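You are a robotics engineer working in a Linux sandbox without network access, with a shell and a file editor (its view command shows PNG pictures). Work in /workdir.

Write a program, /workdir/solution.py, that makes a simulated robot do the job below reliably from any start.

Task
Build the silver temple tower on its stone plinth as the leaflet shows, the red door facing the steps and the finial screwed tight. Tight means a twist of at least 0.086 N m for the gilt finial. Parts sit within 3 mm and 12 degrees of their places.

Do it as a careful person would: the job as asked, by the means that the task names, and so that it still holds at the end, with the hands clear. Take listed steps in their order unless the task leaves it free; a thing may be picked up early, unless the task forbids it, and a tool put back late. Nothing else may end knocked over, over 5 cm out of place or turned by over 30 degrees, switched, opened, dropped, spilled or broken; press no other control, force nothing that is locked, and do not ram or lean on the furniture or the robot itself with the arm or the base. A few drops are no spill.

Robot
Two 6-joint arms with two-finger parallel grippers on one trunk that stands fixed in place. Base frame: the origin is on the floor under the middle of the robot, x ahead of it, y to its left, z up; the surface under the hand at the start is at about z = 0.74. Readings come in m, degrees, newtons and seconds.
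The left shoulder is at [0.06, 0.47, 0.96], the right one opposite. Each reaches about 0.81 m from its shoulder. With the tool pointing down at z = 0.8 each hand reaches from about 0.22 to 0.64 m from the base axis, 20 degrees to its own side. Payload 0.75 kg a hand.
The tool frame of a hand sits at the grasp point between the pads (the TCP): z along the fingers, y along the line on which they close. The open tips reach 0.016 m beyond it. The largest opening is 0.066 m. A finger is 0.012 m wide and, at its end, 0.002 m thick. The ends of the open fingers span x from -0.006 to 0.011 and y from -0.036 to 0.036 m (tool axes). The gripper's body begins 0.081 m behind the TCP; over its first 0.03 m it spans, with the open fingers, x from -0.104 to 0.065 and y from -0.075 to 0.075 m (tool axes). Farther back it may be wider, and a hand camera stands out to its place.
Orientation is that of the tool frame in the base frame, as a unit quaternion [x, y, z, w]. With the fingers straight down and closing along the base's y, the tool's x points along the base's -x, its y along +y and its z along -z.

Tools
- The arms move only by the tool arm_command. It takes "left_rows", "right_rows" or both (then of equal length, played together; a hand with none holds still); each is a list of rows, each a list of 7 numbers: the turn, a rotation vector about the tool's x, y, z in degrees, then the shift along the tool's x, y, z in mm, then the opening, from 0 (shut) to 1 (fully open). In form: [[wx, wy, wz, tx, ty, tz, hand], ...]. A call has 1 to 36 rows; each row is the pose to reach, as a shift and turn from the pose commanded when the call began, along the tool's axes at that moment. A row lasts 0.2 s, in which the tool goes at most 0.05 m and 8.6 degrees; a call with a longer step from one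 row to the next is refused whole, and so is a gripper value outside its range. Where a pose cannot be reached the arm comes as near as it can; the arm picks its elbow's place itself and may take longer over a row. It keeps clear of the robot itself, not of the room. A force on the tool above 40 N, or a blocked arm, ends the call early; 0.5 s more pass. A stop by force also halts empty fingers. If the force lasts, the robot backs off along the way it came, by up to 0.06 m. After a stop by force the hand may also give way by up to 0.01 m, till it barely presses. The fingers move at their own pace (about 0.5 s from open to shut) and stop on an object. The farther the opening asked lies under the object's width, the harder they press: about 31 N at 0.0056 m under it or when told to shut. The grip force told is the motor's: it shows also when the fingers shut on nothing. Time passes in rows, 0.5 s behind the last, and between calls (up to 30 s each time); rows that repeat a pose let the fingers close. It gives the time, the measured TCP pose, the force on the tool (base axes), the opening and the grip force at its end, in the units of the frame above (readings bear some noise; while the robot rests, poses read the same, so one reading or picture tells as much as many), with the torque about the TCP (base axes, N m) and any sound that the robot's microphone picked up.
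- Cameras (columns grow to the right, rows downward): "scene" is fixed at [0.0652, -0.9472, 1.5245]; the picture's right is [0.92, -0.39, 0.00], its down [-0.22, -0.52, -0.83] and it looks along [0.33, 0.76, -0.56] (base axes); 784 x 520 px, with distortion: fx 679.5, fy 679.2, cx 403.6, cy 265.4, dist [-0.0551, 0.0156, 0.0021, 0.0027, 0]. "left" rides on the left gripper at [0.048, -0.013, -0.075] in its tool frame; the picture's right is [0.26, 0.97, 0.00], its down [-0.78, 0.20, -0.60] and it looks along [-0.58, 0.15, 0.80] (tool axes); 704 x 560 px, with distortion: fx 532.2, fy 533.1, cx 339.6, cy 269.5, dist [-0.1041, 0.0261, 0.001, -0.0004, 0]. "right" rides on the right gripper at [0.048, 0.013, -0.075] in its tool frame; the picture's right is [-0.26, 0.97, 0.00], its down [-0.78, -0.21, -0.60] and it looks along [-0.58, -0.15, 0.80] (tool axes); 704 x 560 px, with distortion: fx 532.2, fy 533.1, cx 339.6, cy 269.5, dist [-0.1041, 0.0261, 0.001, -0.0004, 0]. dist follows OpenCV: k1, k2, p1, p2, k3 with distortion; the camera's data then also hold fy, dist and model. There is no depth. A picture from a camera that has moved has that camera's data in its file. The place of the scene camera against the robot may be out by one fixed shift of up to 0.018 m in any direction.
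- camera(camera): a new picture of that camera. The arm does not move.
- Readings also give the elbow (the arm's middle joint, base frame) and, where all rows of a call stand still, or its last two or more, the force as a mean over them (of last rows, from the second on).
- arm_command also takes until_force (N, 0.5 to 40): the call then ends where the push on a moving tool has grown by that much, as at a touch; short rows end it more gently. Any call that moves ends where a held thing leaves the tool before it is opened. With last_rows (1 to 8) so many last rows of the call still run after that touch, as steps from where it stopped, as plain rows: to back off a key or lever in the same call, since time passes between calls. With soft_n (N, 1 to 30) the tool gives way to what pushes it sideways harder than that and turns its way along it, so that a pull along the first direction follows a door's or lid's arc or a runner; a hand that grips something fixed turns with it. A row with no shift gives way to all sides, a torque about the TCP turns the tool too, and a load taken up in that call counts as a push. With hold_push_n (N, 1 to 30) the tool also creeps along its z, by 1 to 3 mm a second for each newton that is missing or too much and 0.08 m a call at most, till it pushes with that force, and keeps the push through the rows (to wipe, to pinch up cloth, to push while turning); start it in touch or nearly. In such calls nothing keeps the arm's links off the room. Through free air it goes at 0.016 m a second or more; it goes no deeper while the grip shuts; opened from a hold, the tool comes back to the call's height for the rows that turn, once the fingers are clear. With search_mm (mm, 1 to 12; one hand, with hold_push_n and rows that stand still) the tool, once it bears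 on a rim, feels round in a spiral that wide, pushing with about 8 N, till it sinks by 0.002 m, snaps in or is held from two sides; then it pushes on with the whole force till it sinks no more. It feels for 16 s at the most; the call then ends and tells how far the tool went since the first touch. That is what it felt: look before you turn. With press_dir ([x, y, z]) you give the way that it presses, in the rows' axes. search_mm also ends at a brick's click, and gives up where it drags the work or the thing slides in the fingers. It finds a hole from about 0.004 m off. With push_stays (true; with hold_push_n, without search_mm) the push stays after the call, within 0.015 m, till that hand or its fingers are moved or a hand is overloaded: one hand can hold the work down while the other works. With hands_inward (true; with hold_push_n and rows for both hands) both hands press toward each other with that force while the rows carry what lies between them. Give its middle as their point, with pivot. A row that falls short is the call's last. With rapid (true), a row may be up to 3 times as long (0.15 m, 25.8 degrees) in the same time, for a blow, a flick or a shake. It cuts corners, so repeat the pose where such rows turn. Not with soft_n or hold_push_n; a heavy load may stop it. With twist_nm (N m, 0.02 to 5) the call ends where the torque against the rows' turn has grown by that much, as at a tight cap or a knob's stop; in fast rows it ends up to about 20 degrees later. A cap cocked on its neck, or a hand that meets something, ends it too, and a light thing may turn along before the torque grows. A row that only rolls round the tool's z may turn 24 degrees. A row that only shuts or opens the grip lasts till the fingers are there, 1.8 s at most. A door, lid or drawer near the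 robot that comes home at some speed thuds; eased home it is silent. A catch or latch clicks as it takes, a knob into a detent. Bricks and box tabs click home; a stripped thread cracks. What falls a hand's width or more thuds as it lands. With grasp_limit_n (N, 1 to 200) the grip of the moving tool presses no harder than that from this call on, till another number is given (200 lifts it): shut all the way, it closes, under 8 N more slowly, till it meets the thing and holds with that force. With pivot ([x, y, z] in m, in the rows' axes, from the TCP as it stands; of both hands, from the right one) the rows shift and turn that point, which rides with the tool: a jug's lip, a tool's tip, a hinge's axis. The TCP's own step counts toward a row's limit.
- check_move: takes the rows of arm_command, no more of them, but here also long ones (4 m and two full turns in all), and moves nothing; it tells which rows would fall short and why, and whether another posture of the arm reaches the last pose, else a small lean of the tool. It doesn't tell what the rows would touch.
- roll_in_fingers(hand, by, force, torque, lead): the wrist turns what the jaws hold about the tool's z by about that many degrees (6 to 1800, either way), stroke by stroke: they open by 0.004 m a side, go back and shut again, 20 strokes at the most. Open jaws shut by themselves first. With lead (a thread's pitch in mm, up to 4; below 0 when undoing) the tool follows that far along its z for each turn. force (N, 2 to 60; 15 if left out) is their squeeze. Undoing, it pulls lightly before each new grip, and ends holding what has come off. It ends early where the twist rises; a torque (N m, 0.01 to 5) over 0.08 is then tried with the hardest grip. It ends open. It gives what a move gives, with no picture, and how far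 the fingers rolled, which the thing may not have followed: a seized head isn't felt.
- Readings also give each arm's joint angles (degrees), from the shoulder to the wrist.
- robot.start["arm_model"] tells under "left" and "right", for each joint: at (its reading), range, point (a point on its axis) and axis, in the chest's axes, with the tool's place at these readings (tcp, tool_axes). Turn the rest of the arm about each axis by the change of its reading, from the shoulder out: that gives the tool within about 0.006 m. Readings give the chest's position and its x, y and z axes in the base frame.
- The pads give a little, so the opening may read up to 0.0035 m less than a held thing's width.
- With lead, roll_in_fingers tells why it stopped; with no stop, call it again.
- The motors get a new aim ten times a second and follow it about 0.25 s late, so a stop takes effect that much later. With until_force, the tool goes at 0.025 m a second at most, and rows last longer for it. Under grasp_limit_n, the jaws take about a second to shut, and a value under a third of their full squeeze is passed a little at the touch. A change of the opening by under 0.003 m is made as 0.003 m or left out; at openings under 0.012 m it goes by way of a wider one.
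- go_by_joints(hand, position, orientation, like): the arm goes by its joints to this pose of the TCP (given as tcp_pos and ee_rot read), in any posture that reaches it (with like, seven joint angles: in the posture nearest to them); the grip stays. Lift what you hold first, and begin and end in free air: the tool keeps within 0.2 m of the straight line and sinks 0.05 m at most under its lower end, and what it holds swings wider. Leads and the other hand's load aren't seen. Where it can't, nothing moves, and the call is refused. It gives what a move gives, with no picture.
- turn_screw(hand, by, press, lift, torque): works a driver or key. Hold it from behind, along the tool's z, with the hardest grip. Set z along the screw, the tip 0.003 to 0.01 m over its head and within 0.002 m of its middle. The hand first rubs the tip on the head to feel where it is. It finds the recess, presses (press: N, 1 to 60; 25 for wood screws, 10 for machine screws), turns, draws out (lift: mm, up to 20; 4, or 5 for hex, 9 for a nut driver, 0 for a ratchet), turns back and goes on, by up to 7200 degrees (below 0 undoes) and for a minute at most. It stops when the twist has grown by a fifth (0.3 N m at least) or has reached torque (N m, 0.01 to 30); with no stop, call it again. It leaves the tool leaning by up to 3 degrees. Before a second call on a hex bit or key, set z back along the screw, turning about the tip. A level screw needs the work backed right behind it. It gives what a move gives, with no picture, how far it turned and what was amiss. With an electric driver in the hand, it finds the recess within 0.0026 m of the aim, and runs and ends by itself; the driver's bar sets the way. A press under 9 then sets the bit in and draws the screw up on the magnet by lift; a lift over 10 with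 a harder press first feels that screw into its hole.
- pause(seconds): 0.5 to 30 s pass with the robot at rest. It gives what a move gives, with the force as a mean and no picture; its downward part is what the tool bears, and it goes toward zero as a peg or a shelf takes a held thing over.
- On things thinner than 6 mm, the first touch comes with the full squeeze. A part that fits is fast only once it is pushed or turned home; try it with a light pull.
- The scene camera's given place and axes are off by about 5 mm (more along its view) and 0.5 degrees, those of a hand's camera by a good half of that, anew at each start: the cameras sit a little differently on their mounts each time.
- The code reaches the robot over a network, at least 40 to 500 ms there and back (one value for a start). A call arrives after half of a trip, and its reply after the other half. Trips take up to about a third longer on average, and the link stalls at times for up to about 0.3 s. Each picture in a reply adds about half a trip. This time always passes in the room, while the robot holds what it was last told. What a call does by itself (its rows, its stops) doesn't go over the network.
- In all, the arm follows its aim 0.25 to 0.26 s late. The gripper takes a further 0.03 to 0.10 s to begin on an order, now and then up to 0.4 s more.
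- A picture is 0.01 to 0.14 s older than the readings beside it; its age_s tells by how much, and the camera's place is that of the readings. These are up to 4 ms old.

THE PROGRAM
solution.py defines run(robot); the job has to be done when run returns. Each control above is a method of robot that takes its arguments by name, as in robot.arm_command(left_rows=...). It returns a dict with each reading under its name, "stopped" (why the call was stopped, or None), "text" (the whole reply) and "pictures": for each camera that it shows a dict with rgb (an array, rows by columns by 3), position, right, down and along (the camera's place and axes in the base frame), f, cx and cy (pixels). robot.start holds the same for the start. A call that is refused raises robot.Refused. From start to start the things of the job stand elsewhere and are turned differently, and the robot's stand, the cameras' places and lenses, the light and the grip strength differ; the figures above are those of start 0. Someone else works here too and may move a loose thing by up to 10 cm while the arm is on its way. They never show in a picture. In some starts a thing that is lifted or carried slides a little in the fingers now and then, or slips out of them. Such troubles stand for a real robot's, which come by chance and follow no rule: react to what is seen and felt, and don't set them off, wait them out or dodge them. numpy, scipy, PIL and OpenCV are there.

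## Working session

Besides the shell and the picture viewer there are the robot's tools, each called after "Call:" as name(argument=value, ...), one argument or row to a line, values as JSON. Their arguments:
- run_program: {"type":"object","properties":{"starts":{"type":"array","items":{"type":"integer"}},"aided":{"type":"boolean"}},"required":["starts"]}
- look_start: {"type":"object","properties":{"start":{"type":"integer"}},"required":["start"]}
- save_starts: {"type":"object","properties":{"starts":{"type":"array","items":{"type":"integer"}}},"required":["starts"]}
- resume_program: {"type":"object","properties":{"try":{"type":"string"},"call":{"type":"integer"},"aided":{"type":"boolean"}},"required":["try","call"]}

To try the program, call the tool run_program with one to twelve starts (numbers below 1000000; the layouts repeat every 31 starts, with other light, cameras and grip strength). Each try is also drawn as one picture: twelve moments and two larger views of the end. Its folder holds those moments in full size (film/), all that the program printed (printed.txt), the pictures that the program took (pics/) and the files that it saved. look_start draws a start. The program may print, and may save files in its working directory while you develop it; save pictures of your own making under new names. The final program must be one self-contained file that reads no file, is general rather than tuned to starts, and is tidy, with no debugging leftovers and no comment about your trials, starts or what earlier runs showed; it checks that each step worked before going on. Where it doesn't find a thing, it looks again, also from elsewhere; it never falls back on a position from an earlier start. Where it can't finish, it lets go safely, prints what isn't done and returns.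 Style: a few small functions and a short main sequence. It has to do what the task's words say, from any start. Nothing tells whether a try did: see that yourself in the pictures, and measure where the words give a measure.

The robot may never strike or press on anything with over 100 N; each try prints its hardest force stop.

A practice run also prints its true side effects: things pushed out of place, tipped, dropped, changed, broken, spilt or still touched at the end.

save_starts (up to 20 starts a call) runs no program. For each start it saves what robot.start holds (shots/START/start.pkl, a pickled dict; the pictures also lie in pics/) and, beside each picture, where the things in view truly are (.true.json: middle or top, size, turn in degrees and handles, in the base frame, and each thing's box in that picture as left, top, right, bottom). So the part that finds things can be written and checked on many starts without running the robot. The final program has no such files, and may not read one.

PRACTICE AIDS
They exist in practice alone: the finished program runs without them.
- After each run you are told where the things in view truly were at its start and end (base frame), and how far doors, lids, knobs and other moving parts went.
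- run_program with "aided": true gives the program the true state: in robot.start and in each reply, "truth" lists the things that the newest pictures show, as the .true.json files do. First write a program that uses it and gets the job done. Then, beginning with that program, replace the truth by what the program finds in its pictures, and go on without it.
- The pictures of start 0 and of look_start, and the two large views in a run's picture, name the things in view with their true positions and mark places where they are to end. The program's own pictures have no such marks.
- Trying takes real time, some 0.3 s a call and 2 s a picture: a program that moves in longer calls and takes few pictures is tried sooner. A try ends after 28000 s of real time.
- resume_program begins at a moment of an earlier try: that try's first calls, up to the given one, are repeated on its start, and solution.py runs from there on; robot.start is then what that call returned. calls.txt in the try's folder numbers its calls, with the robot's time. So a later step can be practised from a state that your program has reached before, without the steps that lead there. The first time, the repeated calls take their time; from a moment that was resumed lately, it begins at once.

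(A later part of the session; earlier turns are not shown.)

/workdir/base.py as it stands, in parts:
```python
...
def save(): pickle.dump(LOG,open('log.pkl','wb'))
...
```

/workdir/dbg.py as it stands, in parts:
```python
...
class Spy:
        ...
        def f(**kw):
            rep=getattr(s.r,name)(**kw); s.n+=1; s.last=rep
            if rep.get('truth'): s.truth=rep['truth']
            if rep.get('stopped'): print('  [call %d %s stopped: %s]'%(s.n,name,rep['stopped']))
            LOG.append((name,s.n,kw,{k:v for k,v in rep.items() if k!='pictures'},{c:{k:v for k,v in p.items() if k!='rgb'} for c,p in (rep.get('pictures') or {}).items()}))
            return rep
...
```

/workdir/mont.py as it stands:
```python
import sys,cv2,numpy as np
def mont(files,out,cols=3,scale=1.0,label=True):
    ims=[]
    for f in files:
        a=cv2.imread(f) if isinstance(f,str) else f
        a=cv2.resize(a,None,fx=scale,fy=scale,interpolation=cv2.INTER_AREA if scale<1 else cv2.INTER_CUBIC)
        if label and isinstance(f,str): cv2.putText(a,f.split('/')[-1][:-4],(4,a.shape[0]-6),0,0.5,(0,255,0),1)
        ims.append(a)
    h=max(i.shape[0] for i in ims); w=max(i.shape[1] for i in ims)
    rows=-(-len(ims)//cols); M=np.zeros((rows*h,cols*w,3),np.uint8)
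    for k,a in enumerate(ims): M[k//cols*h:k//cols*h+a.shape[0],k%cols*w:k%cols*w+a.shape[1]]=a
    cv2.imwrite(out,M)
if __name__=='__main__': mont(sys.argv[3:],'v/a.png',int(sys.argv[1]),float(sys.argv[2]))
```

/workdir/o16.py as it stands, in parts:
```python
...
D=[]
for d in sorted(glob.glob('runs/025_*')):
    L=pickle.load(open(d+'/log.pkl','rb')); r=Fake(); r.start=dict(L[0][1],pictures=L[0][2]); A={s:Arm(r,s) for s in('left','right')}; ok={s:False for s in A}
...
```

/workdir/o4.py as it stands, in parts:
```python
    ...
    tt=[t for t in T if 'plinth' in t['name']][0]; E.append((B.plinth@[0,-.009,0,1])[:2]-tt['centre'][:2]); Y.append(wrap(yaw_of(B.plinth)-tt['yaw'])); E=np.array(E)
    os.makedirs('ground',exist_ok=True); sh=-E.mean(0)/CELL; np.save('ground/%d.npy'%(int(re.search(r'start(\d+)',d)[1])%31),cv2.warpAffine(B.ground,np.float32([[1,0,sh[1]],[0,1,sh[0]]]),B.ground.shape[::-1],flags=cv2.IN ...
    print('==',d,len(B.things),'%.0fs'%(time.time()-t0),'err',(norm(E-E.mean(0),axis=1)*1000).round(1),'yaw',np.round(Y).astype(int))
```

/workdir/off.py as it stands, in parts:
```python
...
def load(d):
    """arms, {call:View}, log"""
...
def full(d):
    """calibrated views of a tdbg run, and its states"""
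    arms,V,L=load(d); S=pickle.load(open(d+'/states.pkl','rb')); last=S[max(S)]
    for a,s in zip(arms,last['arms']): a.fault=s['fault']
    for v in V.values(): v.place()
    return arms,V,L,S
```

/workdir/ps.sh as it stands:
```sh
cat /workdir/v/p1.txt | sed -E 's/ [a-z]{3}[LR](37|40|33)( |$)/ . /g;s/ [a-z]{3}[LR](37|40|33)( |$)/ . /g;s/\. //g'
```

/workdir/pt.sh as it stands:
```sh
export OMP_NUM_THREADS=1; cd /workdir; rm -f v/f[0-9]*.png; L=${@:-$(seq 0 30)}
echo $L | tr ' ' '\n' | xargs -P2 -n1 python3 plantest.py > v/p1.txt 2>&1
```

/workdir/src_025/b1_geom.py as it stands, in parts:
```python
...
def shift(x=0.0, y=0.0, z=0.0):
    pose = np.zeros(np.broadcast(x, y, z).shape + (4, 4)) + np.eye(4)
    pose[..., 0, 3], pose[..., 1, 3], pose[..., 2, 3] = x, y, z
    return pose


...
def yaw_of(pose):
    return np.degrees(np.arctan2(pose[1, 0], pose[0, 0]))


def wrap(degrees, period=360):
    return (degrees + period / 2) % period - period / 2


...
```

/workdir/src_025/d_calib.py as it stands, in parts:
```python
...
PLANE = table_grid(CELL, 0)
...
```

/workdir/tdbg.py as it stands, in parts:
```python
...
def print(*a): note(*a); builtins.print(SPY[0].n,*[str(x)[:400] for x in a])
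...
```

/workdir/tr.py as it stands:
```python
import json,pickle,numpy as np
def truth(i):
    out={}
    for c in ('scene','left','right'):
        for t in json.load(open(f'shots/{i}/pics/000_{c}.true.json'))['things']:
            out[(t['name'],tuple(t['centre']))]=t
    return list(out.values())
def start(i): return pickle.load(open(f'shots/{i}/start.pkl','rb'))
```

Call:
run_program(
  starts=[13,14,15,17,18,19,21,22,23,25,26,29],
  aided=true,
)

```text
start 13: the program ran to its end; ended at 104 s after 45 calls; force stops 0; side effects: none; picture: runs/026_start13/film.png
truly, at the start (base frame, m): stone plinth middle [0.473, 0.105, 0.851], turned -7.0 degrees; silver terrace middle [0.454, -0.1, 0.747], turned 85.0 degrees; silver shrine room middle [0.255, 0.213, 0.755], turned -23.0 degrees; widest silver roof middle [0.484, 0.299, 0.748], turned 132.0 degrees; gilt spacer middle [0.24, 0.382, 0.745], turned -45.0 degrees; wide silver roof middle [0.232, -0.194, 0.748], turned -84.0 degrees; gilt spacer middle [0.604, 0.406, 0.745], turned -33.0 degrees; medium silver roof middle [0.355, 0.142, 0.748], turned 92.0 degrees; gilt spacer middle [0.249, -0.089, 0.745], turned 111.0 degrees; narrow silver roof middle [0.307, -0.166, 0.748], turned -114.0 degrees; gilt spacer middle [0.345, 0.029, 0.745], turned 71.0 degrees; narrowest silver roof middle [0.356, -0.034, 0.748], turned 43.0 degrees; silver crown block middle [0.572, -0.04, 0.745], turned -82.0 degrees; gilt finial middle [0.272, -0.032, 0.749], turned 63.0 degrees; small brass gear middle [0.357, 0.545, 0.752], turned -90.0 degrees; steel roller middle [0.46, 0.575, 0.765], turned -2.0 degrees
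truly, at the end (base frame, m): stone plinth middle [0.473, 0.105, 0.851], turned -7.0 degrees; silver terrace middle [0.454, -0.1, 0.747], turned 85.0 degrees; silver shrine room middle [0.255, 0.213, 0.755], turned -23.0 degrees; widest silver roof middle [0.484, 0.299, 0.748], turned 132.0 degrees; gilt spacer middle [0.24, 0.382, 0.745], turned -45.0 degrees; wide silver roof middle [0.232, -0.194, 0.748], turned -84.0 degrees; gilt spacer middle [0.604, 0.406, 0.745], turned -33.0 degrees; medium silver roof middle [0.355, 0.142, 0.748], turned 92.0 degrees; gilt spacer middle [0.249, -0.089, 0.745], turned 111.0 degrees; narrow silver roof middle [0.307, -0.166, 0.748], turned -114.0 degrees; gilt spacer middle [0.345, 0.029, 0.745], turned 71.0 degrees; narrowest silver roof middle [0.356, -0.034, 0.748], turned 43.0 degrees; silver crown block middle [0.572, -0.04, 0.745], turned -82.0 degrees; gilt finial middle [0.272, -0.032, 0.749], turned 63.0 degrees; knurled steel nut middle [0.272, 0.54, 0.753], turned -90.0 degrees; small brass gear middle [0.357, 0.545, 0.752], turned -90.0 degrees
44 Not done: the terrace is not on the tower, the shrine room is not on the tower, the widest roof is not on the tower, the spacer is not on the tower, the wide roof is not on the tower, the spacer is not on the tower, the medium roof is not on the tower, the spacer is not on the tower, the narrow roof is not on the tower, the spacer is not on the tower, the narrowest roof is not on the tower, the cr

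start 14: the program ran to its end; ended at 121 s after 45 calls; force stops 0; side effects: none; picture: runs/026_start14/film.png
truly, at the start (base frame, m): stone plinth middle [0.418, 0.015, 0.851], turned 180.0 degrees; silver terrace middle [0.481, -0.224, 0.747], turned -128.0 degrees; silver shrine room middle [0.271, 0.169, 0.755], turned -53.0 degrees; widest silver roof middle [0.48, 0.277, 0.748], turned -139.0 degrees; gilt spacer middle [0.495, 0.409, 0.745], turned 11.0 degrees; wide silver roof middle [0.532, -0.064, 0.748], turned 3.0 degrees; gilt spacer middle [0.442, 0.144, 0.745], turned 75.0 degrees; medium silver roof middle [0.313, -0.047, 0.748], turned -46.0 degrees; gilt spacer middle [0.248, -0.132, 0.745], turned 163.0 degrees; narrow silver roof middle [0.341, -0.124, 0.748], turned -57.0 degrees; gilt spacer middle [0.593, 0.042, 0.745], turned -170.0 degrees; narrowest silver roof middle [0.247, 0.075, 0.748], turned -99.0 degrees; silver crown block middle [0.577, 0.1, 0.745], turned -168.0 degrees; gilt finial middle [0.386, 0.195, 0.749], turned 21.0 degrees; yellow calico mop middle [0.325, -0.305, 0.748], turned -90.0 degrees; red polish stick middle [0.259, -0.32, 0.767], turned -100.0 degrees
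truly, at the end (base frame, m): stone plinth middle [0.418, 0.015, 0.851], turned 180.0 degrees; silver terrace middle [0.481, -0.224, 0.747], turned -128.0 degrees; silver shrine room middle [0.271, 0.169, 0.755], turned -53.0 degrees; widest silver roof middle [0.48, 0.277, 0.748], turned -139.0 degrees; gilt spacer middle [0.495, 0.409, 0.745], turned 11.0 degrees; wide silver roof middle [0.532, -0.064, 0.748], turned 3.0 degrees; gilt spacer middle [0.442, 0.144, 0.745], turned 75.0 degrees; medium silver roof middle [0.313, -0.047, 0.748], turned -46.0 degrees; gilt spacer middle [0.248, -0.132, 0.745], turned 163.0 degrees; narrow silver roof middle [0.341, -0.124, 0.748], turned -57.0 degrees; gilt spacer middle [0.593, 0.042, 0.745], turned -170.0 degrees; narrowest silver roof middle [0.247, 0.075, 0.748], turned -99.0 degrees; silver crown block middle [0.577, 0.1, 0.745], turned -168.0 degrees; gilt finial middle [0.386, 0.195, 0.749], turned 21.0 degrees; knurled steel nut middle [0.272, 0.54, 0.753], turned -90.0 degrees; small brass gear middle [0.357, 0.545, 0.752], turned -90.0 degrees
44 Not done: the terrace is not on the tower, the shrine room is not on the tower, the widest roof is not on the tower, the spacer is not on the tower, the wide roof is not on the tower, the spacer is not on the tower, the medium roof is not on the tower, the spacer is not on the tower, the narrow roof is not on the tower, the spacer is not on the tower, the narrowest roof is not on the tower, the cr

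start 15: the program ran to its end; ended at 105 s after 45 calls; force stops 0; side effects: none; picture: runs/026_start15/film.png
truly, at the start (base frame, m): stone plinth middle [0.393, 0.033, 0.851], turned -18.0 degrees; silver terrace middle [0.572, -0.2, 0.747], turned 69.0 degrees; silver shrine room middle [0.526, 0.314, 0.755], turned -156.0 degrees; widest silver roof middle [0.425, 0.197, 0.748], turned -143.0 degrees; gilt spacer middle [0.29, 0.031, 0.745], turned -133.0 degrees; wide silver roof middle [0.291, -0.283, 0.748], turned -70.0 degrees; gilt spacer middle [0.527, 0.007, 0.745], turned -165.0 degrees; medium silver roof middle [0.264, -0.093, 0.748], turned 178.0 degrees; gilt spacer middle [0.346, -0.216, 0.745], turned -58.0 degrees; narrow silver roof middle [0.354, -0.127, 0.748], turned 44.0 degrees; gilt spacer middle [0.523, 0.158, 0.745], turned 148.0 degrees; narrowest silver roof middle [0.438, -0.234, 0.748], turned 128.0 degrees; silver crown block middle [0.445, 0.325, 0.745], turned -47.0 degrees; gilt finial middle [0.317, 0.177, 0.749], turned -149.0 degrees; knurled steel nut middle [0.272, 0.44, 0.753], turned -90.0 degrees; small brass gear middle [0.357, 0.445, 0.752], turned -90.0 degrees
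truly, at the end (base frame, m): stone plinth middle [0.393, 0.033, 0.851], turned -18.0 degrees; silver terrace middle [0.572, -0.2, 0.747], turned 69.0 degrees; silver shrine room middle [0.526, 0.314, 0.755], turned -156.0 degrees; widest silver roof middle [0.425, 0.197, 0.748], turned -143.0 degrees; gilt spacer middle [0.29, 0.031, 0.745], turned -133.0 degrees; wide silver roof middle [0.291, -0.283, 0.748], turned -70.0 degrees; gilt spacer middle [0.527, 0.007, 0.745], turned -165.0 degrees; medium silver roof middle [0.264, -0.093, 0.748], turned 178.0 degrees; gilt spacer middle [0.346, -0.216, 0.745], turned -58.0 degrees; narrow silver roof middle [0.354, -0.127, 0.748], turned 44.0 degrees; gilt spacer middle [0.523, 0.158, 0.745], turned 148.0 degrees; narrowest silver roof middle [0.438, -0.234, 0.748], turned 128.0 degrees; silver crown block middle [0.445, 0.325, 0.745], turned -47.0 degrees; gilt finial middle [0.317, 0.177, 0.749], turned -149.0 degrees; knurled steel nut middle [0.272, 0.44, 0.753], turned -90.0 degrees; knurled steel nut middle [0.272, 0.495, 0.753], turned -90.0 degrees
44 Not done: the terrace is not on the tower, the shrine room is not on the tower, the widest roof is not on the tower, the spacer is not on the tower, the wide roof is not on the tower, the spacer is not on the tower, the medium roof is not on the tower, the spacer is not on the tower, the narrow roof is not on the tower, the spacer is not on the tower, the narrowest roof is not on the tower, the cr

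start 17: the program ran to its end; ended at 114 s after 45 calls; force stops 0; side effects: none; picture: runs/026_start17/film.png
truly, at the start (base frame, m): stone plinth middle [0.43, -0.1, 0.851], turned -125.0 degrees; silver terrace middle [0.593, -0.206, 0.747], turned 173.0 degrees; silver shrine room middle [0.388, 0.181, 0.755], turned 118.0 degrees; widest silver roof middle [0.533, 0.275, 0.748], turned 145.0 degrees; gilt spacer middle [0.314, 0.258, 0.745], turned 26.0 degrees; wide silver roof middle [0.3, -0.201, 0.748], turned -167.0 degrees; gilt spacer middle [0.468, 0.012, 0.745], turned 96.0 degrees; medium silver roof middle [0.298, 0.183, 0.748], turned -102.0 degrees; gilt spacer middle [0.605, -0.108, 0.745], turned 151.0 degrees; narrow silver roof middle [0.378, -0.312, 0.748], turned 124.0 degrees; gilt spacer middle [0.602, -0.051, 0.745], turned -8.0 degrees; narrowest silver roof middle [0.468, -0.231, 0.748], turned -157.0 degrees; silver crown block middle [0.378, 0.118, 0.745], turned 65.0 degrees; gilt finial middle [0.416, 0.048, 0.749], turned 60.0 degrees; yellow calico mop middle [0.325, -0.405, 0.748], turned -90.0 degrees; red polish stick middle [0.259, -0.42, 0.767], turned -100.0 degrees
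truly, at the end (base frame, m): stone plinth middle [0.43, -0.1, 0.851], turned -125.0 degrees; silver terrace middle [0.593, -0.206, 0.747], turned 173.0 degrees; silver shrine room middle [0.388, 0.181, 0.755], turned 118.0 degrees; widest silver roof middle [0.533, 0.275, 0.748], turned 145.0 degrees; gilt spacer middle [0.314, 0.258, 0.745], turned 26.0 degrees; wide silver roof middle [0.3, -0.201, 0.748], turned -167.0 degrees; gilt spacer middle [0.468, 0.012, 0.745], turned 96.0 degrees; medium silver roof middle [0.298, 0.183, 0.748], turned -102.0 degrees; gilt spacer middle [0.605, -0.108, 0.745], turned 151.0 degrees; narrow silver roof middle [0.378, -0.312, 0.748], turned 124.0 degrees; gilt spacer middle [0.602, -0.051, 0.745], turned -8.0 degrees; narrowest silver roof middle [0.468, -0.231, 0.748], turned -157.0 degrees; silver crown block middle [0.378, 0.118, 0.745], turned 65.0 degrees; gilt finial middle [0.416, 0.048, 0.749], turned 60.0 degrees; small brass gear middle [0.357, 0.445, 0.752], turned -90.0 degrees; steel roller middle [0.46, 0.475, 0.765], turned -2.0 degrees
44 Not done: the terrace is not on the tower, the shrine room is not on the tower, the widest roof is not on the tower, the spacer is not on the tower, the wide roof is not on the tower, the spacer is not on the tower, the medium roof is not on the tower, the spacer is not on the tower, the narrow roof is not on the tower, the spacer is not on the tower, the narrowest roof is not on the tower, the cr

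start 18: the program ran to its end; ended at 125 s after 45 calls; force stops 0; side effects: none; picture: runs/026_start18/film.png
truly, at the start (base frame, m): stone plinth middle [0.446, -0.055, 0.851], turned -97.0 degrees; silver terrace middle [0.207, -0.128, 0.747], turned -110.0 degrees; silver shrine room middle [0.369, 0.083, 0.755], turned 105.0 degrees; widest silver roof middle [0.369, 0.277, 0.748], turned 61.0 degrees; gilt spacer middle [0.307, -0.064, 0.745], turned 28.0 degrees; wide silver roof middle [0.244, -0.341, 0.748], turned -3.0 degrees; gilt spacer middle [0.478, 0.249, 0.745], turned -6.0 degrees; medium silver roof middle [0.423, 0.181, 0.748], turned 64.0 degrees; gilt spacer middle [0.38, -0.184, 0.745], turned 140.0 degrees; narrow silver roof middle [0.221, -0.025, 0.748], turned 180.0 degrees; gilt spacer middle [0.291, -0.011, 0.745], turned 174.0 degrees; narrowest silver roof middle [0.305, -0.254, 0.748], turned -108.0 degrees; silver crown block middle [0.561, -0.058, 0.745], turned 60.0 degrees; gilt finial middle [0.253, 0.048, 0.749], turned -62.0 degrees; steel roller middle [0.41, 0.475, 0.765], turned -2.0 degrees; small brass gear middle [0.307, 0.445, 0.752], turned -90.0 degrees
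truly, at the end (base frame, m): stone plinth middle [0.446, -0.055, 0.851], turned -97.0 degrees; silver terrace middle [0.207, -0.128, 0.747], turned -110.0 degrees; silver shrine room middle [0.369, 0.083, 0.755], turned 105.0 degrees; widest silver roof middle [0.369, 0.277, 0.748], turned 61.0 degrees; gilt spacer middle [0.307, -0.064, 0.745], turned 28.0 degrees; wide silver roof middle [0.244, -0.341, 0.748], turned -3.0 degrees; gilt spacer middle [0.478, 0.249, 0.745], turned -6.0 degrees; medium silver roof middle [0.423, 0.181, 0.748], turned 64.0 degrees; gilt spacer middle [0.38, -0.184, 0.745], turned 140.0 degrees; narrow silver roof middle [0.221, -0.025, 0.748], turned 180.0 degrees; gilt spacer middle [0.291, -0.011, 0.745], turned 174.0 degrees; narrowest silver roof middle [0.305, -0.254, 0.748], turned -108.0 degrees; silver crown block middle [0.561, -0.058, 0.745], turned 60.0 degrees; gilt finial middle [0.253, 0.048, 0.749], turned -62.0 degrees; steel roller middle [0.41, 0.475, 0.765], turned -2.0 degrees; small brass gear middle [0.307, 0.445, 0.752], turned -90.0 degrees
44 Not done: the terrace is not on the tower, the shrine room is not on the tower, the widest roof is not on the tower, the spacer is not on the tower, the wide roof is not on the tower, the spacer is not on the tower, the medium roof is not on the tower, the spacer is not on the tower, the narrow roof is not on the tower, the spacer is not on the tower, the narrowest roof is not on the tower, the cr

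start 19: the program ran to its end; ended at 111 s after 45 calls; force stops 0; side effects: none; picture: runs/026_start19/film.png
truly, at the start (base frame, m): stone plinth middle [0.444, -0.049, 0.851], turned -174.0 degrees; silver terrace middle [0.22, -0.023, 0.747], turned 92.0 degrees; silver shrine room middle [0.307, 0.131, 0.755], turned -144.0 degrees; widest silver roof middle [0.577, 0.283, 0.748], turned 125.0 degrees; gilt spacer middle [0.372, 0.184, 0.745], turned -157.0 degrees; wide silver roof middle [0.379, 0.07, 0.748], turned 98.0 degrees; gilt spacer middle [0.31, -0.045, 0.745], turned -17.0 degrees; medium silver roof middle [0.464, 0.259, 0.748], turned -57.0 degrees; gilt spacer middle [0.356, -0.18, 0.745], turned -162.0 degrees; narrow silver roof middle [0.258, -0.181, 0.748], turned 13.0 degrees; gilt spacer middle [0.358, 0.332, 0.745], turned -174.0 degrees; narrowest silver roof middle [0.448, -0.166, 0.748], turned 166.0 degrees; silver crown block middle [0.216, 0.072, 0.745], turned 144.0 degrees; gilt finial middle [0.273, 0.216, 0.749], turned -118.0 degrees; yellow calico mop middle [0.275, -0.355, 0.748], turned -90.0 degrees; red polish stick middle [0.209, -0.37, 0.767], turned -100.0 degrees
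truly, at the end (base frame, m): stone plinth middle [0.444, -0.049, 0.851], turned -174.0 degrees; silver terrace middle [0.22, -0.023, 0.747], turned 92.0 degrees; silver shrine room middle [0.307, 0.131, 0.755], turned -144.0 degrees; widest silver roof middle [0.577, 0.283, 0.748], turned 125.0 degrees; gilt spacer middle [0.372, 0.184, 0.745], turned -157.0 degrees; wide silver roof middle [0.379, 0.07, 0.748], turned 98.0 degrees; gilt spacer middle [0.31, -0.045, 0.745], turned -17.0 degrees; medium silver roof middle [0.464, 0.259, 0.748], turned -57.0 degrees; gilt spacer middle [0.356, -0.18, 0.745], turned -162.0 degrees; narrow silver roof middle [0.258, -0.181, 0.748], turned 13.0 degrees; gilt spacer middle [0.358, 0.332, 0.745], turned -174.0 degrees; narrowest silver roof middle [0.448, -0.166, 0.748], turned 166.0 degrees; silver crown block middle [0.216, 0.072, 0.745], turned 144.0 degrees; gilt finial middle [0.273, 0.216, 0.749], turned -118.0 degrees; steel roller middle [0.41, 0.525, 0.765], turned -2.0 degrees; small brass gear middle [0.307, 0.495, 0.752], turned -90.0 degrees
44 Not done: the terrace is not on the tower, the shrine room is not on the tower, the widest roof is not on the tower, the spacer is not on the tower, the wide roof is not on the tower, the spacer is not on the tower, the medium roof is not on the tower, the spacer is not on the tower, the narrow roof is not on the tower, the spacer is not on the tower, the narrowest roof is not on the tower, the cr

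start 21: the program ran to its end; ended at 103 s after 45 calls; force stops 0; side effects: none; picture: runs/026_start21/film.png
truly, at the start (base frame, m): stone plinth middle [0.431, 0.021, 0.851], turned -76.0 degrees; silver terrace middle [0.493, -0.154, 0.747], turned -132.0 degrees; silver shrine room middle [0.308, 0.184, 0.755], turned 9.0 degrees; widest silver roof middle [0.267, 0.062, 0.748], turned -56.0 degrees; gilt spacer middle [0.552, 0.101, 0.745], turned -80.0 degrees; wide silver roof middle [0.589, -0.097, 0.748], turned 2.0 degrees; gilt spacer middle [0.238, 0.226, 0.745], turned -137.0 degrees; medium silver roof middle [0.551, 0.188, 0.748], turned 79.0 degrees; gilt spacer middle [0.261, -0.03, 0.745], turned 179.0 degrees; narrow silver roof middle [0.351, -0.145, 0.748], turned 176.0 degrees; gilt spacer middle [0.344, 0.12, 0.745], turned -144.0 degrees; narrowest silver roof middle [0.612, 0.015, 0.748], turned 178.0 degrees; silver crown block middle [0.409, -0.238, 0.745], turned -22.0 degrees; gilt finial middle [0.497, 0.281, 0.749], turned 99.0 degrees; yellow calico mop middle [0.325, -0.355, 0.748], turned -90.0 degrees; red polish stick middle [0.259, -0.37, 0.767], turned -100.0 degrees
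truly, at the end (base frame, m): stone plinth middle [0.431, 0.021, 0.851], turned -76.0 degrees; silver terrace middle [0.493, -0.154, 0.747], turned -132.0 degrees; silver shrine room middle [0.308, 0.184, 0.755], turned 9.0 degrees; widest silver roof middle [0.267, 0.062, 0.748], turned -56.0 degrees; gilt spacer middle [0.552, 0.101, 0.745], turned -80.0 degrees; wide silver roof middle [0.589, -0.097, 0.748], turned 2.0 degrees; gilt spacer middle [0.238, 0.226, 0.745], turned -137.0 degrees; medium silver roof middle [0.551, 0.188, 0.748], turned 79.0 degrees; gilt spacer middle [0.261, -0.03, 0.745], turned 179.0 degrees; narrow silver roof middle [0.351, -0.145, 0.748], turned 176.0 degrees; gilt spacer middle [0.344, 0.12, 0.745], turned -144.0 degrees; narrowest silver roof middle [0.612, 0.015, 0.748], turned 178.0 degrees; silver crown block middle [0.409, -0.238, 0.745], turned -22.0 degrees; gilt finial middle [0.497, 0.281, 0.749], turned 99.0 degrees; knurled steel nut middle [0.272, 0.49, 0.753], turned -90.0 degrees; knurled steel nut middle [0.272, 0.545, 0.753], turned -90.0 degrees
44 Not done: the terrace is not on the tower, the shrine room is not on the tower, the widest roof is not on the tower, the spacer is not on the tower, the wide roof is not on the tower, the spacer is not on the tower, the medium roof is not on the tower, the spacer is not on the tower, the narrow roof is not on the tower, the spacer is not on the tower, the narrowest roof is not on the tower, the cr

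start 22: the program ran to its end; ended at 112 s after 45 calls; force stops 0; side effects: none; picture: runs/026_start22/film.png
truly, at the start (base frame, m): stone plinth middle [0.419, 0.052, 0.851], turned -98.0 degrees; silver terrace middle [0.454, -0.132, 0.747], turned -24.0 degrees; silver shrine room middle [0.569, -0.202, 0.755], turned 74.0 degrees; widest silver roof middle [0.435, 0.258, 0.748], turned -143.0 degrees; gilt spacer middle [0.544, 0.132, 0.745], turned 49.0 degrees; wide silver roof middle [0.451, -0.311, 0.748], turned -58.0 degrees; gilt spacer middle [0.662, 0.189, 0.745], turned 55.0 degrees; medium silver roof middle [0.414, 0.17, 0.748], turned -78.0 degrees; gilt spacer middle [0.374, -0.151, 0.745], turned 62.0 degrees; narrow silver roof middle [0.503, -0.231, 0.748], turned 68.0 degrees; gilt spacer middle [0.27, 0.009, 0.745], turned -99.0 degrees; narrowest silver roof middle [0.613, -0.033, 0.748], turned -103.0 degrees; silver crown block middle [0.593, -0.084, 0.745], turned -9.0 degrees; gilt finial middle [0.261, -0.105, 0.749], turned 130.0 degrees; small brass gear middle [0.357, 0.445, 0.752], turned -90.0 degrees; steel roller middle [0.46, 0.475, 0.765], turned -2.0 degrees
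truly, at the end (base frame, m): stone plinth middle [0.419, 0.052, 0.851], turned -98.0 degrees; silver terrace middle [0.454, -0.132, 0.747], turned -24.0 degrees; silver shrine room middle [0.569, -0.202, 0.755], turned 74.0 degrees; widest silver roof middle [0.435, 0.258, 0.748], turned -143.0 degrees; gilt spacer middle [0.544, 0.132, 0.745], turned 49.0 degrees; wide silver roof middle [0.451, -0.311, 0.748], turned -58.0 degrees; gilt spacer middle [0.662, 0.189, 0.745], turned 55.0 degrees; medium silver roof middle [0.414, 0.17, 0.748], turned -78.0 degrees; gilt spacer middle [0.374, -0.151, 0.745], turned 62.0 degrees; narrow silver roof middle [0.503, -0.231, 0.748], turned 68.0 degrees; gilt spacer middle [0.27, 0.009, 0.745], turned -99.0 degrees; narrowest silver roof middle [0.613, -0.033, 0.748], turned -103.0 degrees; silver crown block middle [0.593, -0.084, 0.745], turned -9.0 degrees; gilt finial middle [0.261, -0.105, 0.749], turned 130.0 degrees; knurled steel nut middle [0.272, 0.44, 0.753], turned -90.0 degrees; knurled steel nut middle [0.272, 0.495, 0.753], turned -90.0 degrees
44 Not done: the terrace is not on the tower, the shrine room is not on the tower, the widest roof is not on the tower, the spacer is not on the tower, the wide roof is not on the tower, the spacer is not on the tower, the medium roof is not on the tower, the spacer is not on the tower, the narrow roof is not on the tower, the spacer is not on the tower, the narrowest roof is not on the tower, the cr

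start 23: the program ran to its end; ended at 106 s after 45 calls; force stops 0; side effects: none; picture: runs/026_start23/film.png
truly, at the start (base frame, m): stone plinth middle [0.41, -0.05, 0.851], turned 83.0 degrees; silver terrace middle [0.488, 0.111, 0.747], turned -135.0 degrees; silver shrine room middle [0.455, 0.237, 0.755], turned -64.0 degrees; widest silver roof middle [0.365, 0.289, 0.748], turned 172.0 degrees; gilt spacer middle [0.383, 0.056, 0.745], turned 156.0 degrees; wide silver roof middle [0.534, -0.276, 0.748], turned -136.0 degrees; gilt spacer middle [0.629, 0.25, 0.745], turned -50.0 degrees; medium silver roof middle [0.294, 0.108, 0.748], turned 2.0 degrees; gilt spacer middle [0.23, -0.006, 0.745], turned -167.0 degrees; narrow silver roof middle [0.324, -0.274, 0.748], turned -68.0 degrees; gilt spacer middle [0.62, -0.019, 0.745], turned -12.0 degrees; narrowest silver roof middle [0.493, -0.208, 0.748], turned 176.0 degrees; silver crown block middle [0.331, -0.161, 0.745], turned 145.0 degrees; gilt finial middle [0.407, -0.172, 0.749], turned 137.0 degrees; small brass gear middle [0.357, 0.445, 0.752], turned -90.0 degrees; steel roller middle [0.46, 0.475, 0.765], turned -2.0 degrees
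truly, at the end (base frame, m): stone plinth middle [0.41, -0.05, 0.851], turned 83.0 degrees; silver terrace middle [0.488, 0.111, 0.747], turned -135.0 degrees; silver shrine room middle [0.455, 0.237, 0.755], turned -64.0 degrees; widest silver roof middle [0.365, 0.289, 0.748], turned 172.0 degrees; gilt spacer middle [0.383, 0.056, 0.745], turned 156.0 degrees; wide silver roof middle [0.534, -0.276, 0.748], turned -136.0 degrees; gilt spacer middle [0.629, 0.25, 0.745], turned -50.0 degrees; medium silver roof middle [0.294, 0.108, 0.748], turned 2.0 degrees; gilt spacer middle [0.23, -0.006, 0.745], turned -167.0 degrees; narrow silver roof middle [0.324, -0.274, 0.748], turned -68.0 degrees; gilt spacer middle [0.62, -0.019, 0.745], turned -12.0 degrees; narrowest silver roof middle [0.493, -0.208, 0.748], turned 176.0 degrees; silver crown block middle [0.331, -0.161, 0.745], turned 145.0 degrees; gilt finial middle [0.407, -0.172, 0.749], turned 137.0 degrees; knurled steel nut middle [0.272, 0.44, 0.753], turned -90.0 degrees; small brass gear middle [0.357, 0.445, 0.752], turned -90.0 degrees
44 Not done: the terrace is not on the tower, the shrine room is not on the tower, the widest roof is not on the tower, the spacer is not on the tower, the wide roof is not on the tower, the spacer is not on the tower, the medium roof is not on the tower, the spacer is not on the tower, the narrow roof is not on the tower, the spacer is not on the tower, the narrowest roof is not on the tower, the cr

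start 25: the program ran to its end; ended at 104 s after 45 calls; force stops 0; side effects: none; picture: runs/026_start25/film.png
truly, at the start (base frame, m): stone plinth middle [0.476, 0.02, 0.851], turned -165.0 degrees; silver terrace middle [0.409, -0.136, 0.747], turned -10.0 degrees; silver shrine room middle [0.258, -0.025, 0.755], turned -124.0 degrees; widest silver roof middle [0.418, 0.175, 0.748], turned 65.0 degrees; gilt spacer middle [0.592, 0.176, 0.745], turned 43.0 degrees; wide silver roof middle [0.277, -0.145, 0.748], turned 12.0 degrees; gilt spacer middle [0.304, 0.212, 0.745], turned 156.0 degrees; medium silver roof middle [0.324, 0.114, 0.748], turned 5.0 degrees; gilt spacer middle [0.461, -0.199, 0.745], turned -19.0 degrees; narrow silver roof middle [0.302, -0.277, 0.748], turned -52.0 degrees; gilt spacer middle [0.604, -0.106, 0.745], turned -166.0 degrees; narrowest silver roof middle [0.341, -0.067, 0.748], turned -157.0 degrees; silver crown block middle [0.582, -0.318, 0.745], turned 142.0 degrees; gilt finial middle [0.494, 0.246, 0.749], turned -67.0 degrees; yellow calico mop middle [0.325, -0.405, 0.748], turned -90.0 degrees; red polish stick middle [0.259, -0.42, 0.767], turned -100.0 degrees
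truly, at the end (base frame, m): stone plinth middle [0.476, 0.02, 0.851], turned -165.0 degrees; silver terrace middle [0.409, -0.136, 0.747], turned -10.0 degrees; silver shrine room middle [0.258, -0.025, 0.755], turned -124.0 degrees; widest silver roof middle [0.418, 0.175, 0.748], turned 65.0 degrees; gilt spacer middle [0.592, 0.176, 0.745], turned 43.0 degrees; wide silver roof middle [0.277, -0.145, 0.748], turned 12.0 degrees; gilt spacer middle [0.304, 0.212, 0.745], turned 156.0 degrees; medium silver roof middle [0.324, 0.114, 0.748], turned 5.0 degrees; gilt spacer middle [0.461, -0.199, 0.745], turned -19.0 degrees; narrow silver roof middle [0.302, -0.277, 0.748], turned -52.0 degrees; gilt spacer middle [0.604, -0.106, 0.745], turned -166.0 degrees; narrowest silver roof middle [0.341, -0.067, 0.748], turned -157.0 degrees; silver crown block middle [0.582, -0.318, 0.745], turned 142.0 degrees; gilt finial middle [0.494, 0.246, 0.749], turned -67.0 degrees; knurled steel nut middle [0.272, 0.44, 0.753], turned -90.0 degrees; knurled steel nut middle [0.272, 0.495, 0.753], turned -90.0 degrees
44 Not done: the terrace is not on the tower, the shrine room is not on the tower, the widest roof is not on the tower, the spacer is not on the tower, the wide roof is not on the tower, the spacer is not on the tower, the medium roof is not on the tower, the spacer is not on the tower, the narrow roof is not on the tower, the spacer is not on the tower, the narrowest roof is not on the tower, the cr

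start 26: the program ran to its end; ended at 118 s after 45 calls; force stops 0; side effects: none; picture: runs/026_start26/film.png
truly, at the start (base frame, m): stone plinth middle [0.439, -0.02, 0.851], turned -2.0 degrees; silver terrace middle [0.557, -0.171, 0.747], turned 75.0 degrees; silver shrine room middle [0.303, -0.059, 0.755], turned 77.0 degrees; widest silver roof middle [0.295, 0.102, 0.748], turned -5.0 degrees; gilt spacer middle [0.588, 0.132, 0.745], turned 20.0 degrees; wide silver roof middle [0.317, -0.177, 0.748], turned 60.0 degrees; gilt spacer middle [0.569, 0.211, 0.745], turned 11.0 degrees; medium silver roof middle [0.378, 0.207, 0.748], turned -133.0 degrees; gilt spacer middle [0.408, -0.149, 0.745], turned -142.0 degrees; narrow silver roof middle [0.548, -0.077, 0.748], turned 21.0 degrees; gilt spacer middle [0.648, 0.238, 0.745], turned 169.0 degrees; narrowest silver roof middle [0.386, -0.231, 0.748], turned -70.0 degrees; silver crown block middle [0.599, -0.039, 0.745], turned -5.0 degrees; gilt finial middle [0.412, 0.288, 0.749], turned 16.0 degrees; knurled steel nut middle [0.322, 0.49, 0.753], turned -90.0 degrees; small brass gear middle [0.407, 0.495, 0.752], turned -90.0 degrees
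truly, at the end (base frame, m): stone plinth middle [0.439, -0.02, 0.851], turned -2.0 degrees; silver terrace middle [0.557, -0.171, 0.747], turned 75.0 degrees; silver shrine room middle [0.303, -0.059, 0.755], turned 77.0 degrees; widest silver roof middle [0.295, 0.102, 0.748], turned -5.0 degrees; gilt spacer middle [0.588, 0.132, 0.745], turned 20.0 degrees; wide silver roof middle [0.317, -0.177, 0.748], turned 60.0 degrees; gilt spacer middle [0.569, 0.211, 0.745], turned 11.0 degrees; medium silver roof middle [0.378, 0.207, 0.748], turned -133.0 degrees; gilt spacer middle [0.408, -0.149, 0.745], turned -142.0 degrees; narrow silver roof middle [0.548, -0.077, 0.748], turned 21.0 degrees; gilt spacer middle [0.648, 0.238, 0.745], turned 169.0 degrees; narrowest silver roof middle [0.386, -0.231, 0.748], turned -70.0 degrees; silver crown block middle [0.599, -0.039, 0.745], turned -5.0 degrees; gilt finial middle [0.412, 0.288, 0.749], turned 16.0 degrees; knurled steel nut middle [0.322, 0.49, 0.753], turned -90.0 degrees; knurled steel nut middle [0.322, 0.545, 0.753], turned -90.0 degrees
44 Not done: the terrace is not on the tower, the shrine room is not on the tower, the widest roof is not on the tower, the spacer is not on the tower, the wide roof is not on the tower, the spacer is not on the tower, the medium roof is not on the tower, the spacer is not on the tower, the narrow roof is not on the tower, the spacer is not on the tower, the narrowest roof is not on the tower, the cr

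start 29: the program ran to its end; ended at 113 s after 45 calls; force stops 0; side effects: none; picture: runs/026_start29/film.png
truly, at the start (base frame, m): stone plinth middle [0.445, -0.002, 0.851], turned -55.0 degrees; silver terrace middle [0.53, -0.181, 0.747], turned 99.0 degrees; silver shrine room middle [0.599, 0.228, 0.755], turned 142.0 degrees; widest silver roof middle [0.359, 0.286, 0.748], turned -158.0 degrees; gilt spacer middle [0.547, 0.179, 0.745], turned 84.0 degrees; wide silver roof middle [0.611, 0.087, 0.748], turned -156.0 degrees; gilt spacer middle [0.322, 0.005, 0.745], turned 113.0 degrees; medium silver roof middle [0.394, 0.16, 0.748], turned -57.0 degrees; gilt spacer middle [0.465, -0.241, 0.745], turned -23.0 degrees; narrow silver roof middle [0.35, -0.183, 0.748], turned 116.0 degrees; gilt spacer middle [0.56, -0.001, 0.745], turned 146.0 degrees; narrowest silver roof middle [0.41, -0.241, 0.748], turned -96.0 degrees; silver crown block middle [0.32, 0.145, 0.745], turned -160.0 degrees; gilt finial middle [0.308, -0.083, 0.749], turned -44.0 degrees; red polish stick middle [0.309, -0.37, 0.767], turned -100.0 degrees; yellow calico mop middle [0.375, -0.355, 0.748], turned -90.0 degrees
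truly, at the end (base frame, m): stone plinth middle [0.445, -0.002, 0.851], turned -55.0 degrees; silver terrace middle [0.53, -0.181, 0.747], turned 99.0 degrees; silver shrine room middle [0.599, 0.228, 0.755], turned 142.0 degrees; widest silver roof middle [0.359, 0.286, 0.748], turned -158.0 degrees; gilt spacer middle [0.547, 0.179, 0.745], turned 84.0 degrees; wide silver roof middle [0.611, 0.087, 0.748], turned -156.0 degrees; gilt spacer middle [0.322, 0.005, 0.745], turned 113.0 degrees; medium silver roof middle [0.394, 0.16, 0.748], turned -57.0 degrees; gilt spacer middle [0.465, -0.241, 0.745], turned -23.0 degrees; narrow silver roof middle [0.35, -0.183, 0.748], turned 116.0 degrees; gilt spacer middle [0.56, -0.001, 0.745], turned 146.0 degrees; narrowest silver roof middle [0.41, -0.241, 0.748], turned -96.0 degrees; silver crown block middle [0.32, 0.145, 0.745], turned -160.0 degrees; gilt finial middle [0.308, -0.083, 0.749], turned -44.0 degrees; knurled steel nut middle [0.322, 0.49, 0.753], turned -90.0 degrees; knurled steel nut middle [0.322, 0.545, 0.753], turned -90.0 degrees
44 Not done: the terrace is not on the tower, the shrine room is not on the tower, the widest roof is not on the tower, the spacer is not on the tower, the wide roof is not on the tower, the spacer is not on the tower, the medium roof is not on the tower, the spacer is not on the tower, the narrow roof is not on the tower, the spacer is not on the tower, the narrowest roof is not on the tower, the cr
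```

```bash
cd /workdir
cat > g1.py <<'E'
from off import *
import zlib
ims={}
for d in sorted(glob.glob('runs/025_*')+glob.glob('runs/026_*')+['runs/018_start28']):
    i=int(d.split('start')[1])%31; S=pickle.load(open(d+'/states.pkl','rb')); s=S[min(k for k in S if S[k]['bench']['ground'] is not None)]
    g=np.frombuffer(zlib.decompress(s['bench']['ground']),np.float32).reshape(PLANE.shape[:2]); np.save('ground/%d.npy'%i,g)
    T=truth(i); msg=[]
    for n,p,_ in s['things']:
        c=p[:3,3]+p[:3,2]*(.018 if n=='finial' else 0); e=min((norm(c[:2]-t['centre'][:2]),t['name']) for t in T if t['name'].replace('silver ','').replace('gilt ','')==n)
        if e[0]>.004: msg.append((n,round(e[0],4)))
    P=s['bench']['plinth']; t=[t for t in T if t['name']=='stone plinth'][0]
    print(i,len(s['things']),msg,'plinth err %.1f %.1f'%(norm((P@shift(y=-.009))[:2,3]-t['centre'][:2])*1e3,wrap(yaw_of(P)-t['yaw'])),end=' | ')
print(sorted(int(f[7:-4]) for f in glob.glob('ground/*')))
E
python3 g1.py; bash pt.sh 18 19 22 23 24 2 10; bash ps.sh
```

```text
28 13 [('shrine room', np.float64(0.004)), ('widest roof', np.float64(0.0043)), ('spacer', np.float64(0.0043))] plinth err 4.1 -0.6 | 1 13 [('shrine room', np.float64(0.0056)), ('widest roof', np.float64(0.0056)), ('spacer', np.float64(0.006)), ('medium roof', np.float64(0.0049)), ('spacer', np.float64(0.0051)), ('narrowest roof', np.float64(0.005)), ('finial', np.float64(0.0059))] plinth err 3.3 -0.0 | 2 13 [('terrace', np.float64(0.0055)), ('shrine room', np.float64(0.0052)), ('spacer', np.float64(0.0045)), ('wide roof', np.float64(0.007)), ('spacer', np.float64(0.0069)), ('medium roof', np.float64(0.0053)), ('spacer', np.float64(0.006)), ('narrow roof', np.float64(0.0066)), ('spacer', np.float64(0.0045)), ('narrowest roof', np.float64(0.0054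)), ('crown block', np.float64(0.0067)), ('finial', np.float64(0.0049))] plinth err 6.1 0.5 | 3 13 [('terrace', np.float64(0.0048)), ('shrine room', np.float64(0.0047)), ('widest roof', np.float64(0.0052)), ('spacer', np.float64(0.0044)), ('wide roof', np.float64(0.004)), ('medium roof', np.float64(0.0041)), ('spacer', np.float64(0.0045)), ('narrow roof', np.float64(0.0043)), ('crown block', np.float64(0.0047)), ('finial', np.float64(0.0047))] plinth err 4.5 0.1 | 4 13 [('terrace', np.float64(0.0066)), ('widest roof', np.float64(0.0047)), ('spacer', np.float64(0.0051)), ('wide roof', np.float64(0.0045)), ('spacer', np.float64(0.0042)), ('medium roof', np.float64(0.0041)), ('spacer', np.float64(0.0051)), ('narrow roof', np.float64(0.0053)), ('spacer', np.float64(0.0062)), ('narrowest roof', np.float64(0.0062))] plinth err 5.4 0.9 | 5 13 [] plinth err 0.8 -0.4 | 6 13 [] plinth err 3.1 0.5 | 7 13 [('terrace', np.float64(0.0049)), ('shrine room', np.float64(0.0041)), ('spacer', np.float64(0.0044)), ('wide roof', np.float64(0.0052)), ('spacer', np.float64(0.0048)), ('medium roof', np.float64(0.0046)), ('spacer', np.float64(0.0048)), ('narrow roof', np.float64(0.0056)), ('narrowest roof', np.float64(0.0041)), ('crown block', np.float64(0.0054)), ('finial', np.float64(0.0045))] plinth err 5.1 -0.0 | 8 13 [('shrine room', np.float64(0.0051)), ('widest roof', np.float64(0.0054)), ('spacer', np.float64(0.0053)), ('wide roof', np.float64(0.0048)), ('spacer', np.float64(0.0054)), ('medium roof', np.float64(0.0053)), ('spacer', np.float64(0.0054)), ('narrow roof', np.float64(0.0052)), ('spacer', np.float64(0.0053)), ('narrowest roof', np.float64(0.0046)), ('crown block', np.float64(0.0045)), ('finial', np.float64(0.0058))] plinth err 5.4 0.4 | 9 13 [] plinth err 3.5 -0.1 | 10 13 [('terrace',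 np.float64(0.0044)), ('widest roof', np.float64(0.004)), ('medium roof', np.float64(0.0042))] plinth err 3.1 0.3 | 11 13 [('widest roof', np.float64(0.0042)), ('spacer', np.float64(0.0049)), ('wide roof', np.float64(0.004)), ('spacer', np.float64(0.0042)), ('spacer', np.float64(0.0043)), ('finial', np.float64(0.0042))] plinth err 3.1 0.3 | 12 13 [('shrine room', np.float64(0.0045)), ('widest roof', np.float64(0.0055)), ('spacer', np.float64(0.0047)), ('spacer', np.float64(0.0043)), ('spacer', np.float64(0.0054)), ('finial', np.float64(0.0047))] plinth err 3.5 0.0 | 13 13 [('terrace', np.float64(0.0059)), ('shrine room', np.float64(0.0083)), ('widest roof', np.float64(0.0101)), ('spacer', np.float64(0.0052)), ('wide roof', np.float64(0.0044)), ('spacer', np.float64(0.007)), ('medium roof', np.float64(0.008)), ('spacer', np.float64(0.0092)), ('narrow roof', np.float64(0.0053)), ('spacer', np.float64(0.0109)), ('narrowest roof', np.float64(0.0062)), ('crown block', np.float64(0.0076)), ('finial', np.float64(0.0059))] plinth err 7.7 -0.6 | 14 13 [] plinth err 0.3 -0.8 | 15 13 [('terrace', np.float64(0.0045)), ('shrine room', np.float64(0.006)), ('widest roof', np.float64(0.0045)), ('spacer', np.float64(0.0043)), ('spacer', np.float64(0.0045)), ('medium roof', np.float64(0.0048)), ('spacer', np.float64(0.0055)), ('narrow roof', np.float64(0.0047)), ('spacer', np.float64(0.0045)), ('narrowest roof', np.float64(0.0042)), ('crown block', np.float64(0.0049)), ('finial', np.float64(0.0057))] plinth err 4.9 0.1 | 17 13 [] plinth err 1.8 -0.1 | 18 13 [('spacer', np.float64(0.0041))] plinth err 3.0 -0.6 | 19 13 [('shrine room', np.float64(0.0048)), ('widest roof', np.float64(0.0058)), ('spacer', np.float64(0.0055)), ('medium roof', np.float64(0.0055)), ('spacer', np.float64(0.005)),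 ('finial', np.float64(0.0052))] plinth err 5.0 0.1 | 21 13 [('finial', np.float64(0.0042))] plinth err 4.2 -0.6 | 22 13 [('terrace', np.float64(0.0062)), ('shrine room', np.float64(0.0063)), ('widest roof', np.float64(0.006)), ('spacer', np.float64(0.0052)), ('wide roof', np.float64(0.0063)), ('spacer', np.float64(0.0064)), ('medium roof', np.float64(0.0063)), ('spacer', np.float64(0.0062)), ('narrow roof', np.float64(0.0064)), ('spacer', np.float64(0.0063)), ('narrowest roof', np.float64(0.0062)), ('crown block', np.float64(0.0064)), ('finial', np.float64(0.0059))] plinth err 5.8 0.0 | 23 13 [] plinth err 2.9 0.3 | 25 13 [] plinth err 2.2 0.5 | 26 13 [] plinth err 0.9 -0.2 | 29 13 [('terrace', np.float64(0.0079)), ('shrine room', np.float64(0.0068)), ('widest roof', np.float64(0.0052)), ('spacer', np.float64(0.0067)), ('wide roof', np.float64(0.0071)), ('spacer', np.float64(0.0058)), ('medium roof', np.float64(0.0053)), ('spacer', np.float64(0.0074)), ('narrow roof', np.float64(0.0061)), ('spacer', np.float64(0.0068)), ('narrowest roof', np.float64(0.007)), ('crown block', np.float64(0.0057)), ('finial', np.float64(0.0063))] plinth err 6.5 0.6 | [0, 1, 2, 3, 4, 5, 6, 7, 8, 9, 10, 11, 12, 13, 14, 15, 16, 17, 18, 19, 20, 21, 22, 23, 24, 25, 26, 27, 28, 29, 30]
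19 11s relays 4 [[-0.04 -0.01] l 0] shrL15* spaL15* finL15* finL42* finR0
22 15s relays 6 [[-0.02  0.01] l 0] shrR15* spaL20* spaL40s-24* narR48s-12* finR15* finR42* finL0
   diag [ 0.24 -0.34  0.75]  left:0 right:0
18 35s relays 1 [[-0.04 -0.02] l 0] shrL15* FAIL Mishap('the wide roof cannot be taken where it is')
23 10s relays 3 spaR48s-24* finR15* finR42* finR0
2 18s relays 3 [[0.01 0.02] l 0] shrL15* finR15* finR42* finL0
10 14s relays 2 [[-0.02  0.01] l 0] finR30s24* finR42* finR0
   diag [ 0.21 -0.24  0.75]  left:0 right:0
24 99s relays 2 [[-0.04  0.01] l 1] medL15* shrL15* FAIL Mishap('the wide roof cannot be taken where it is')
```

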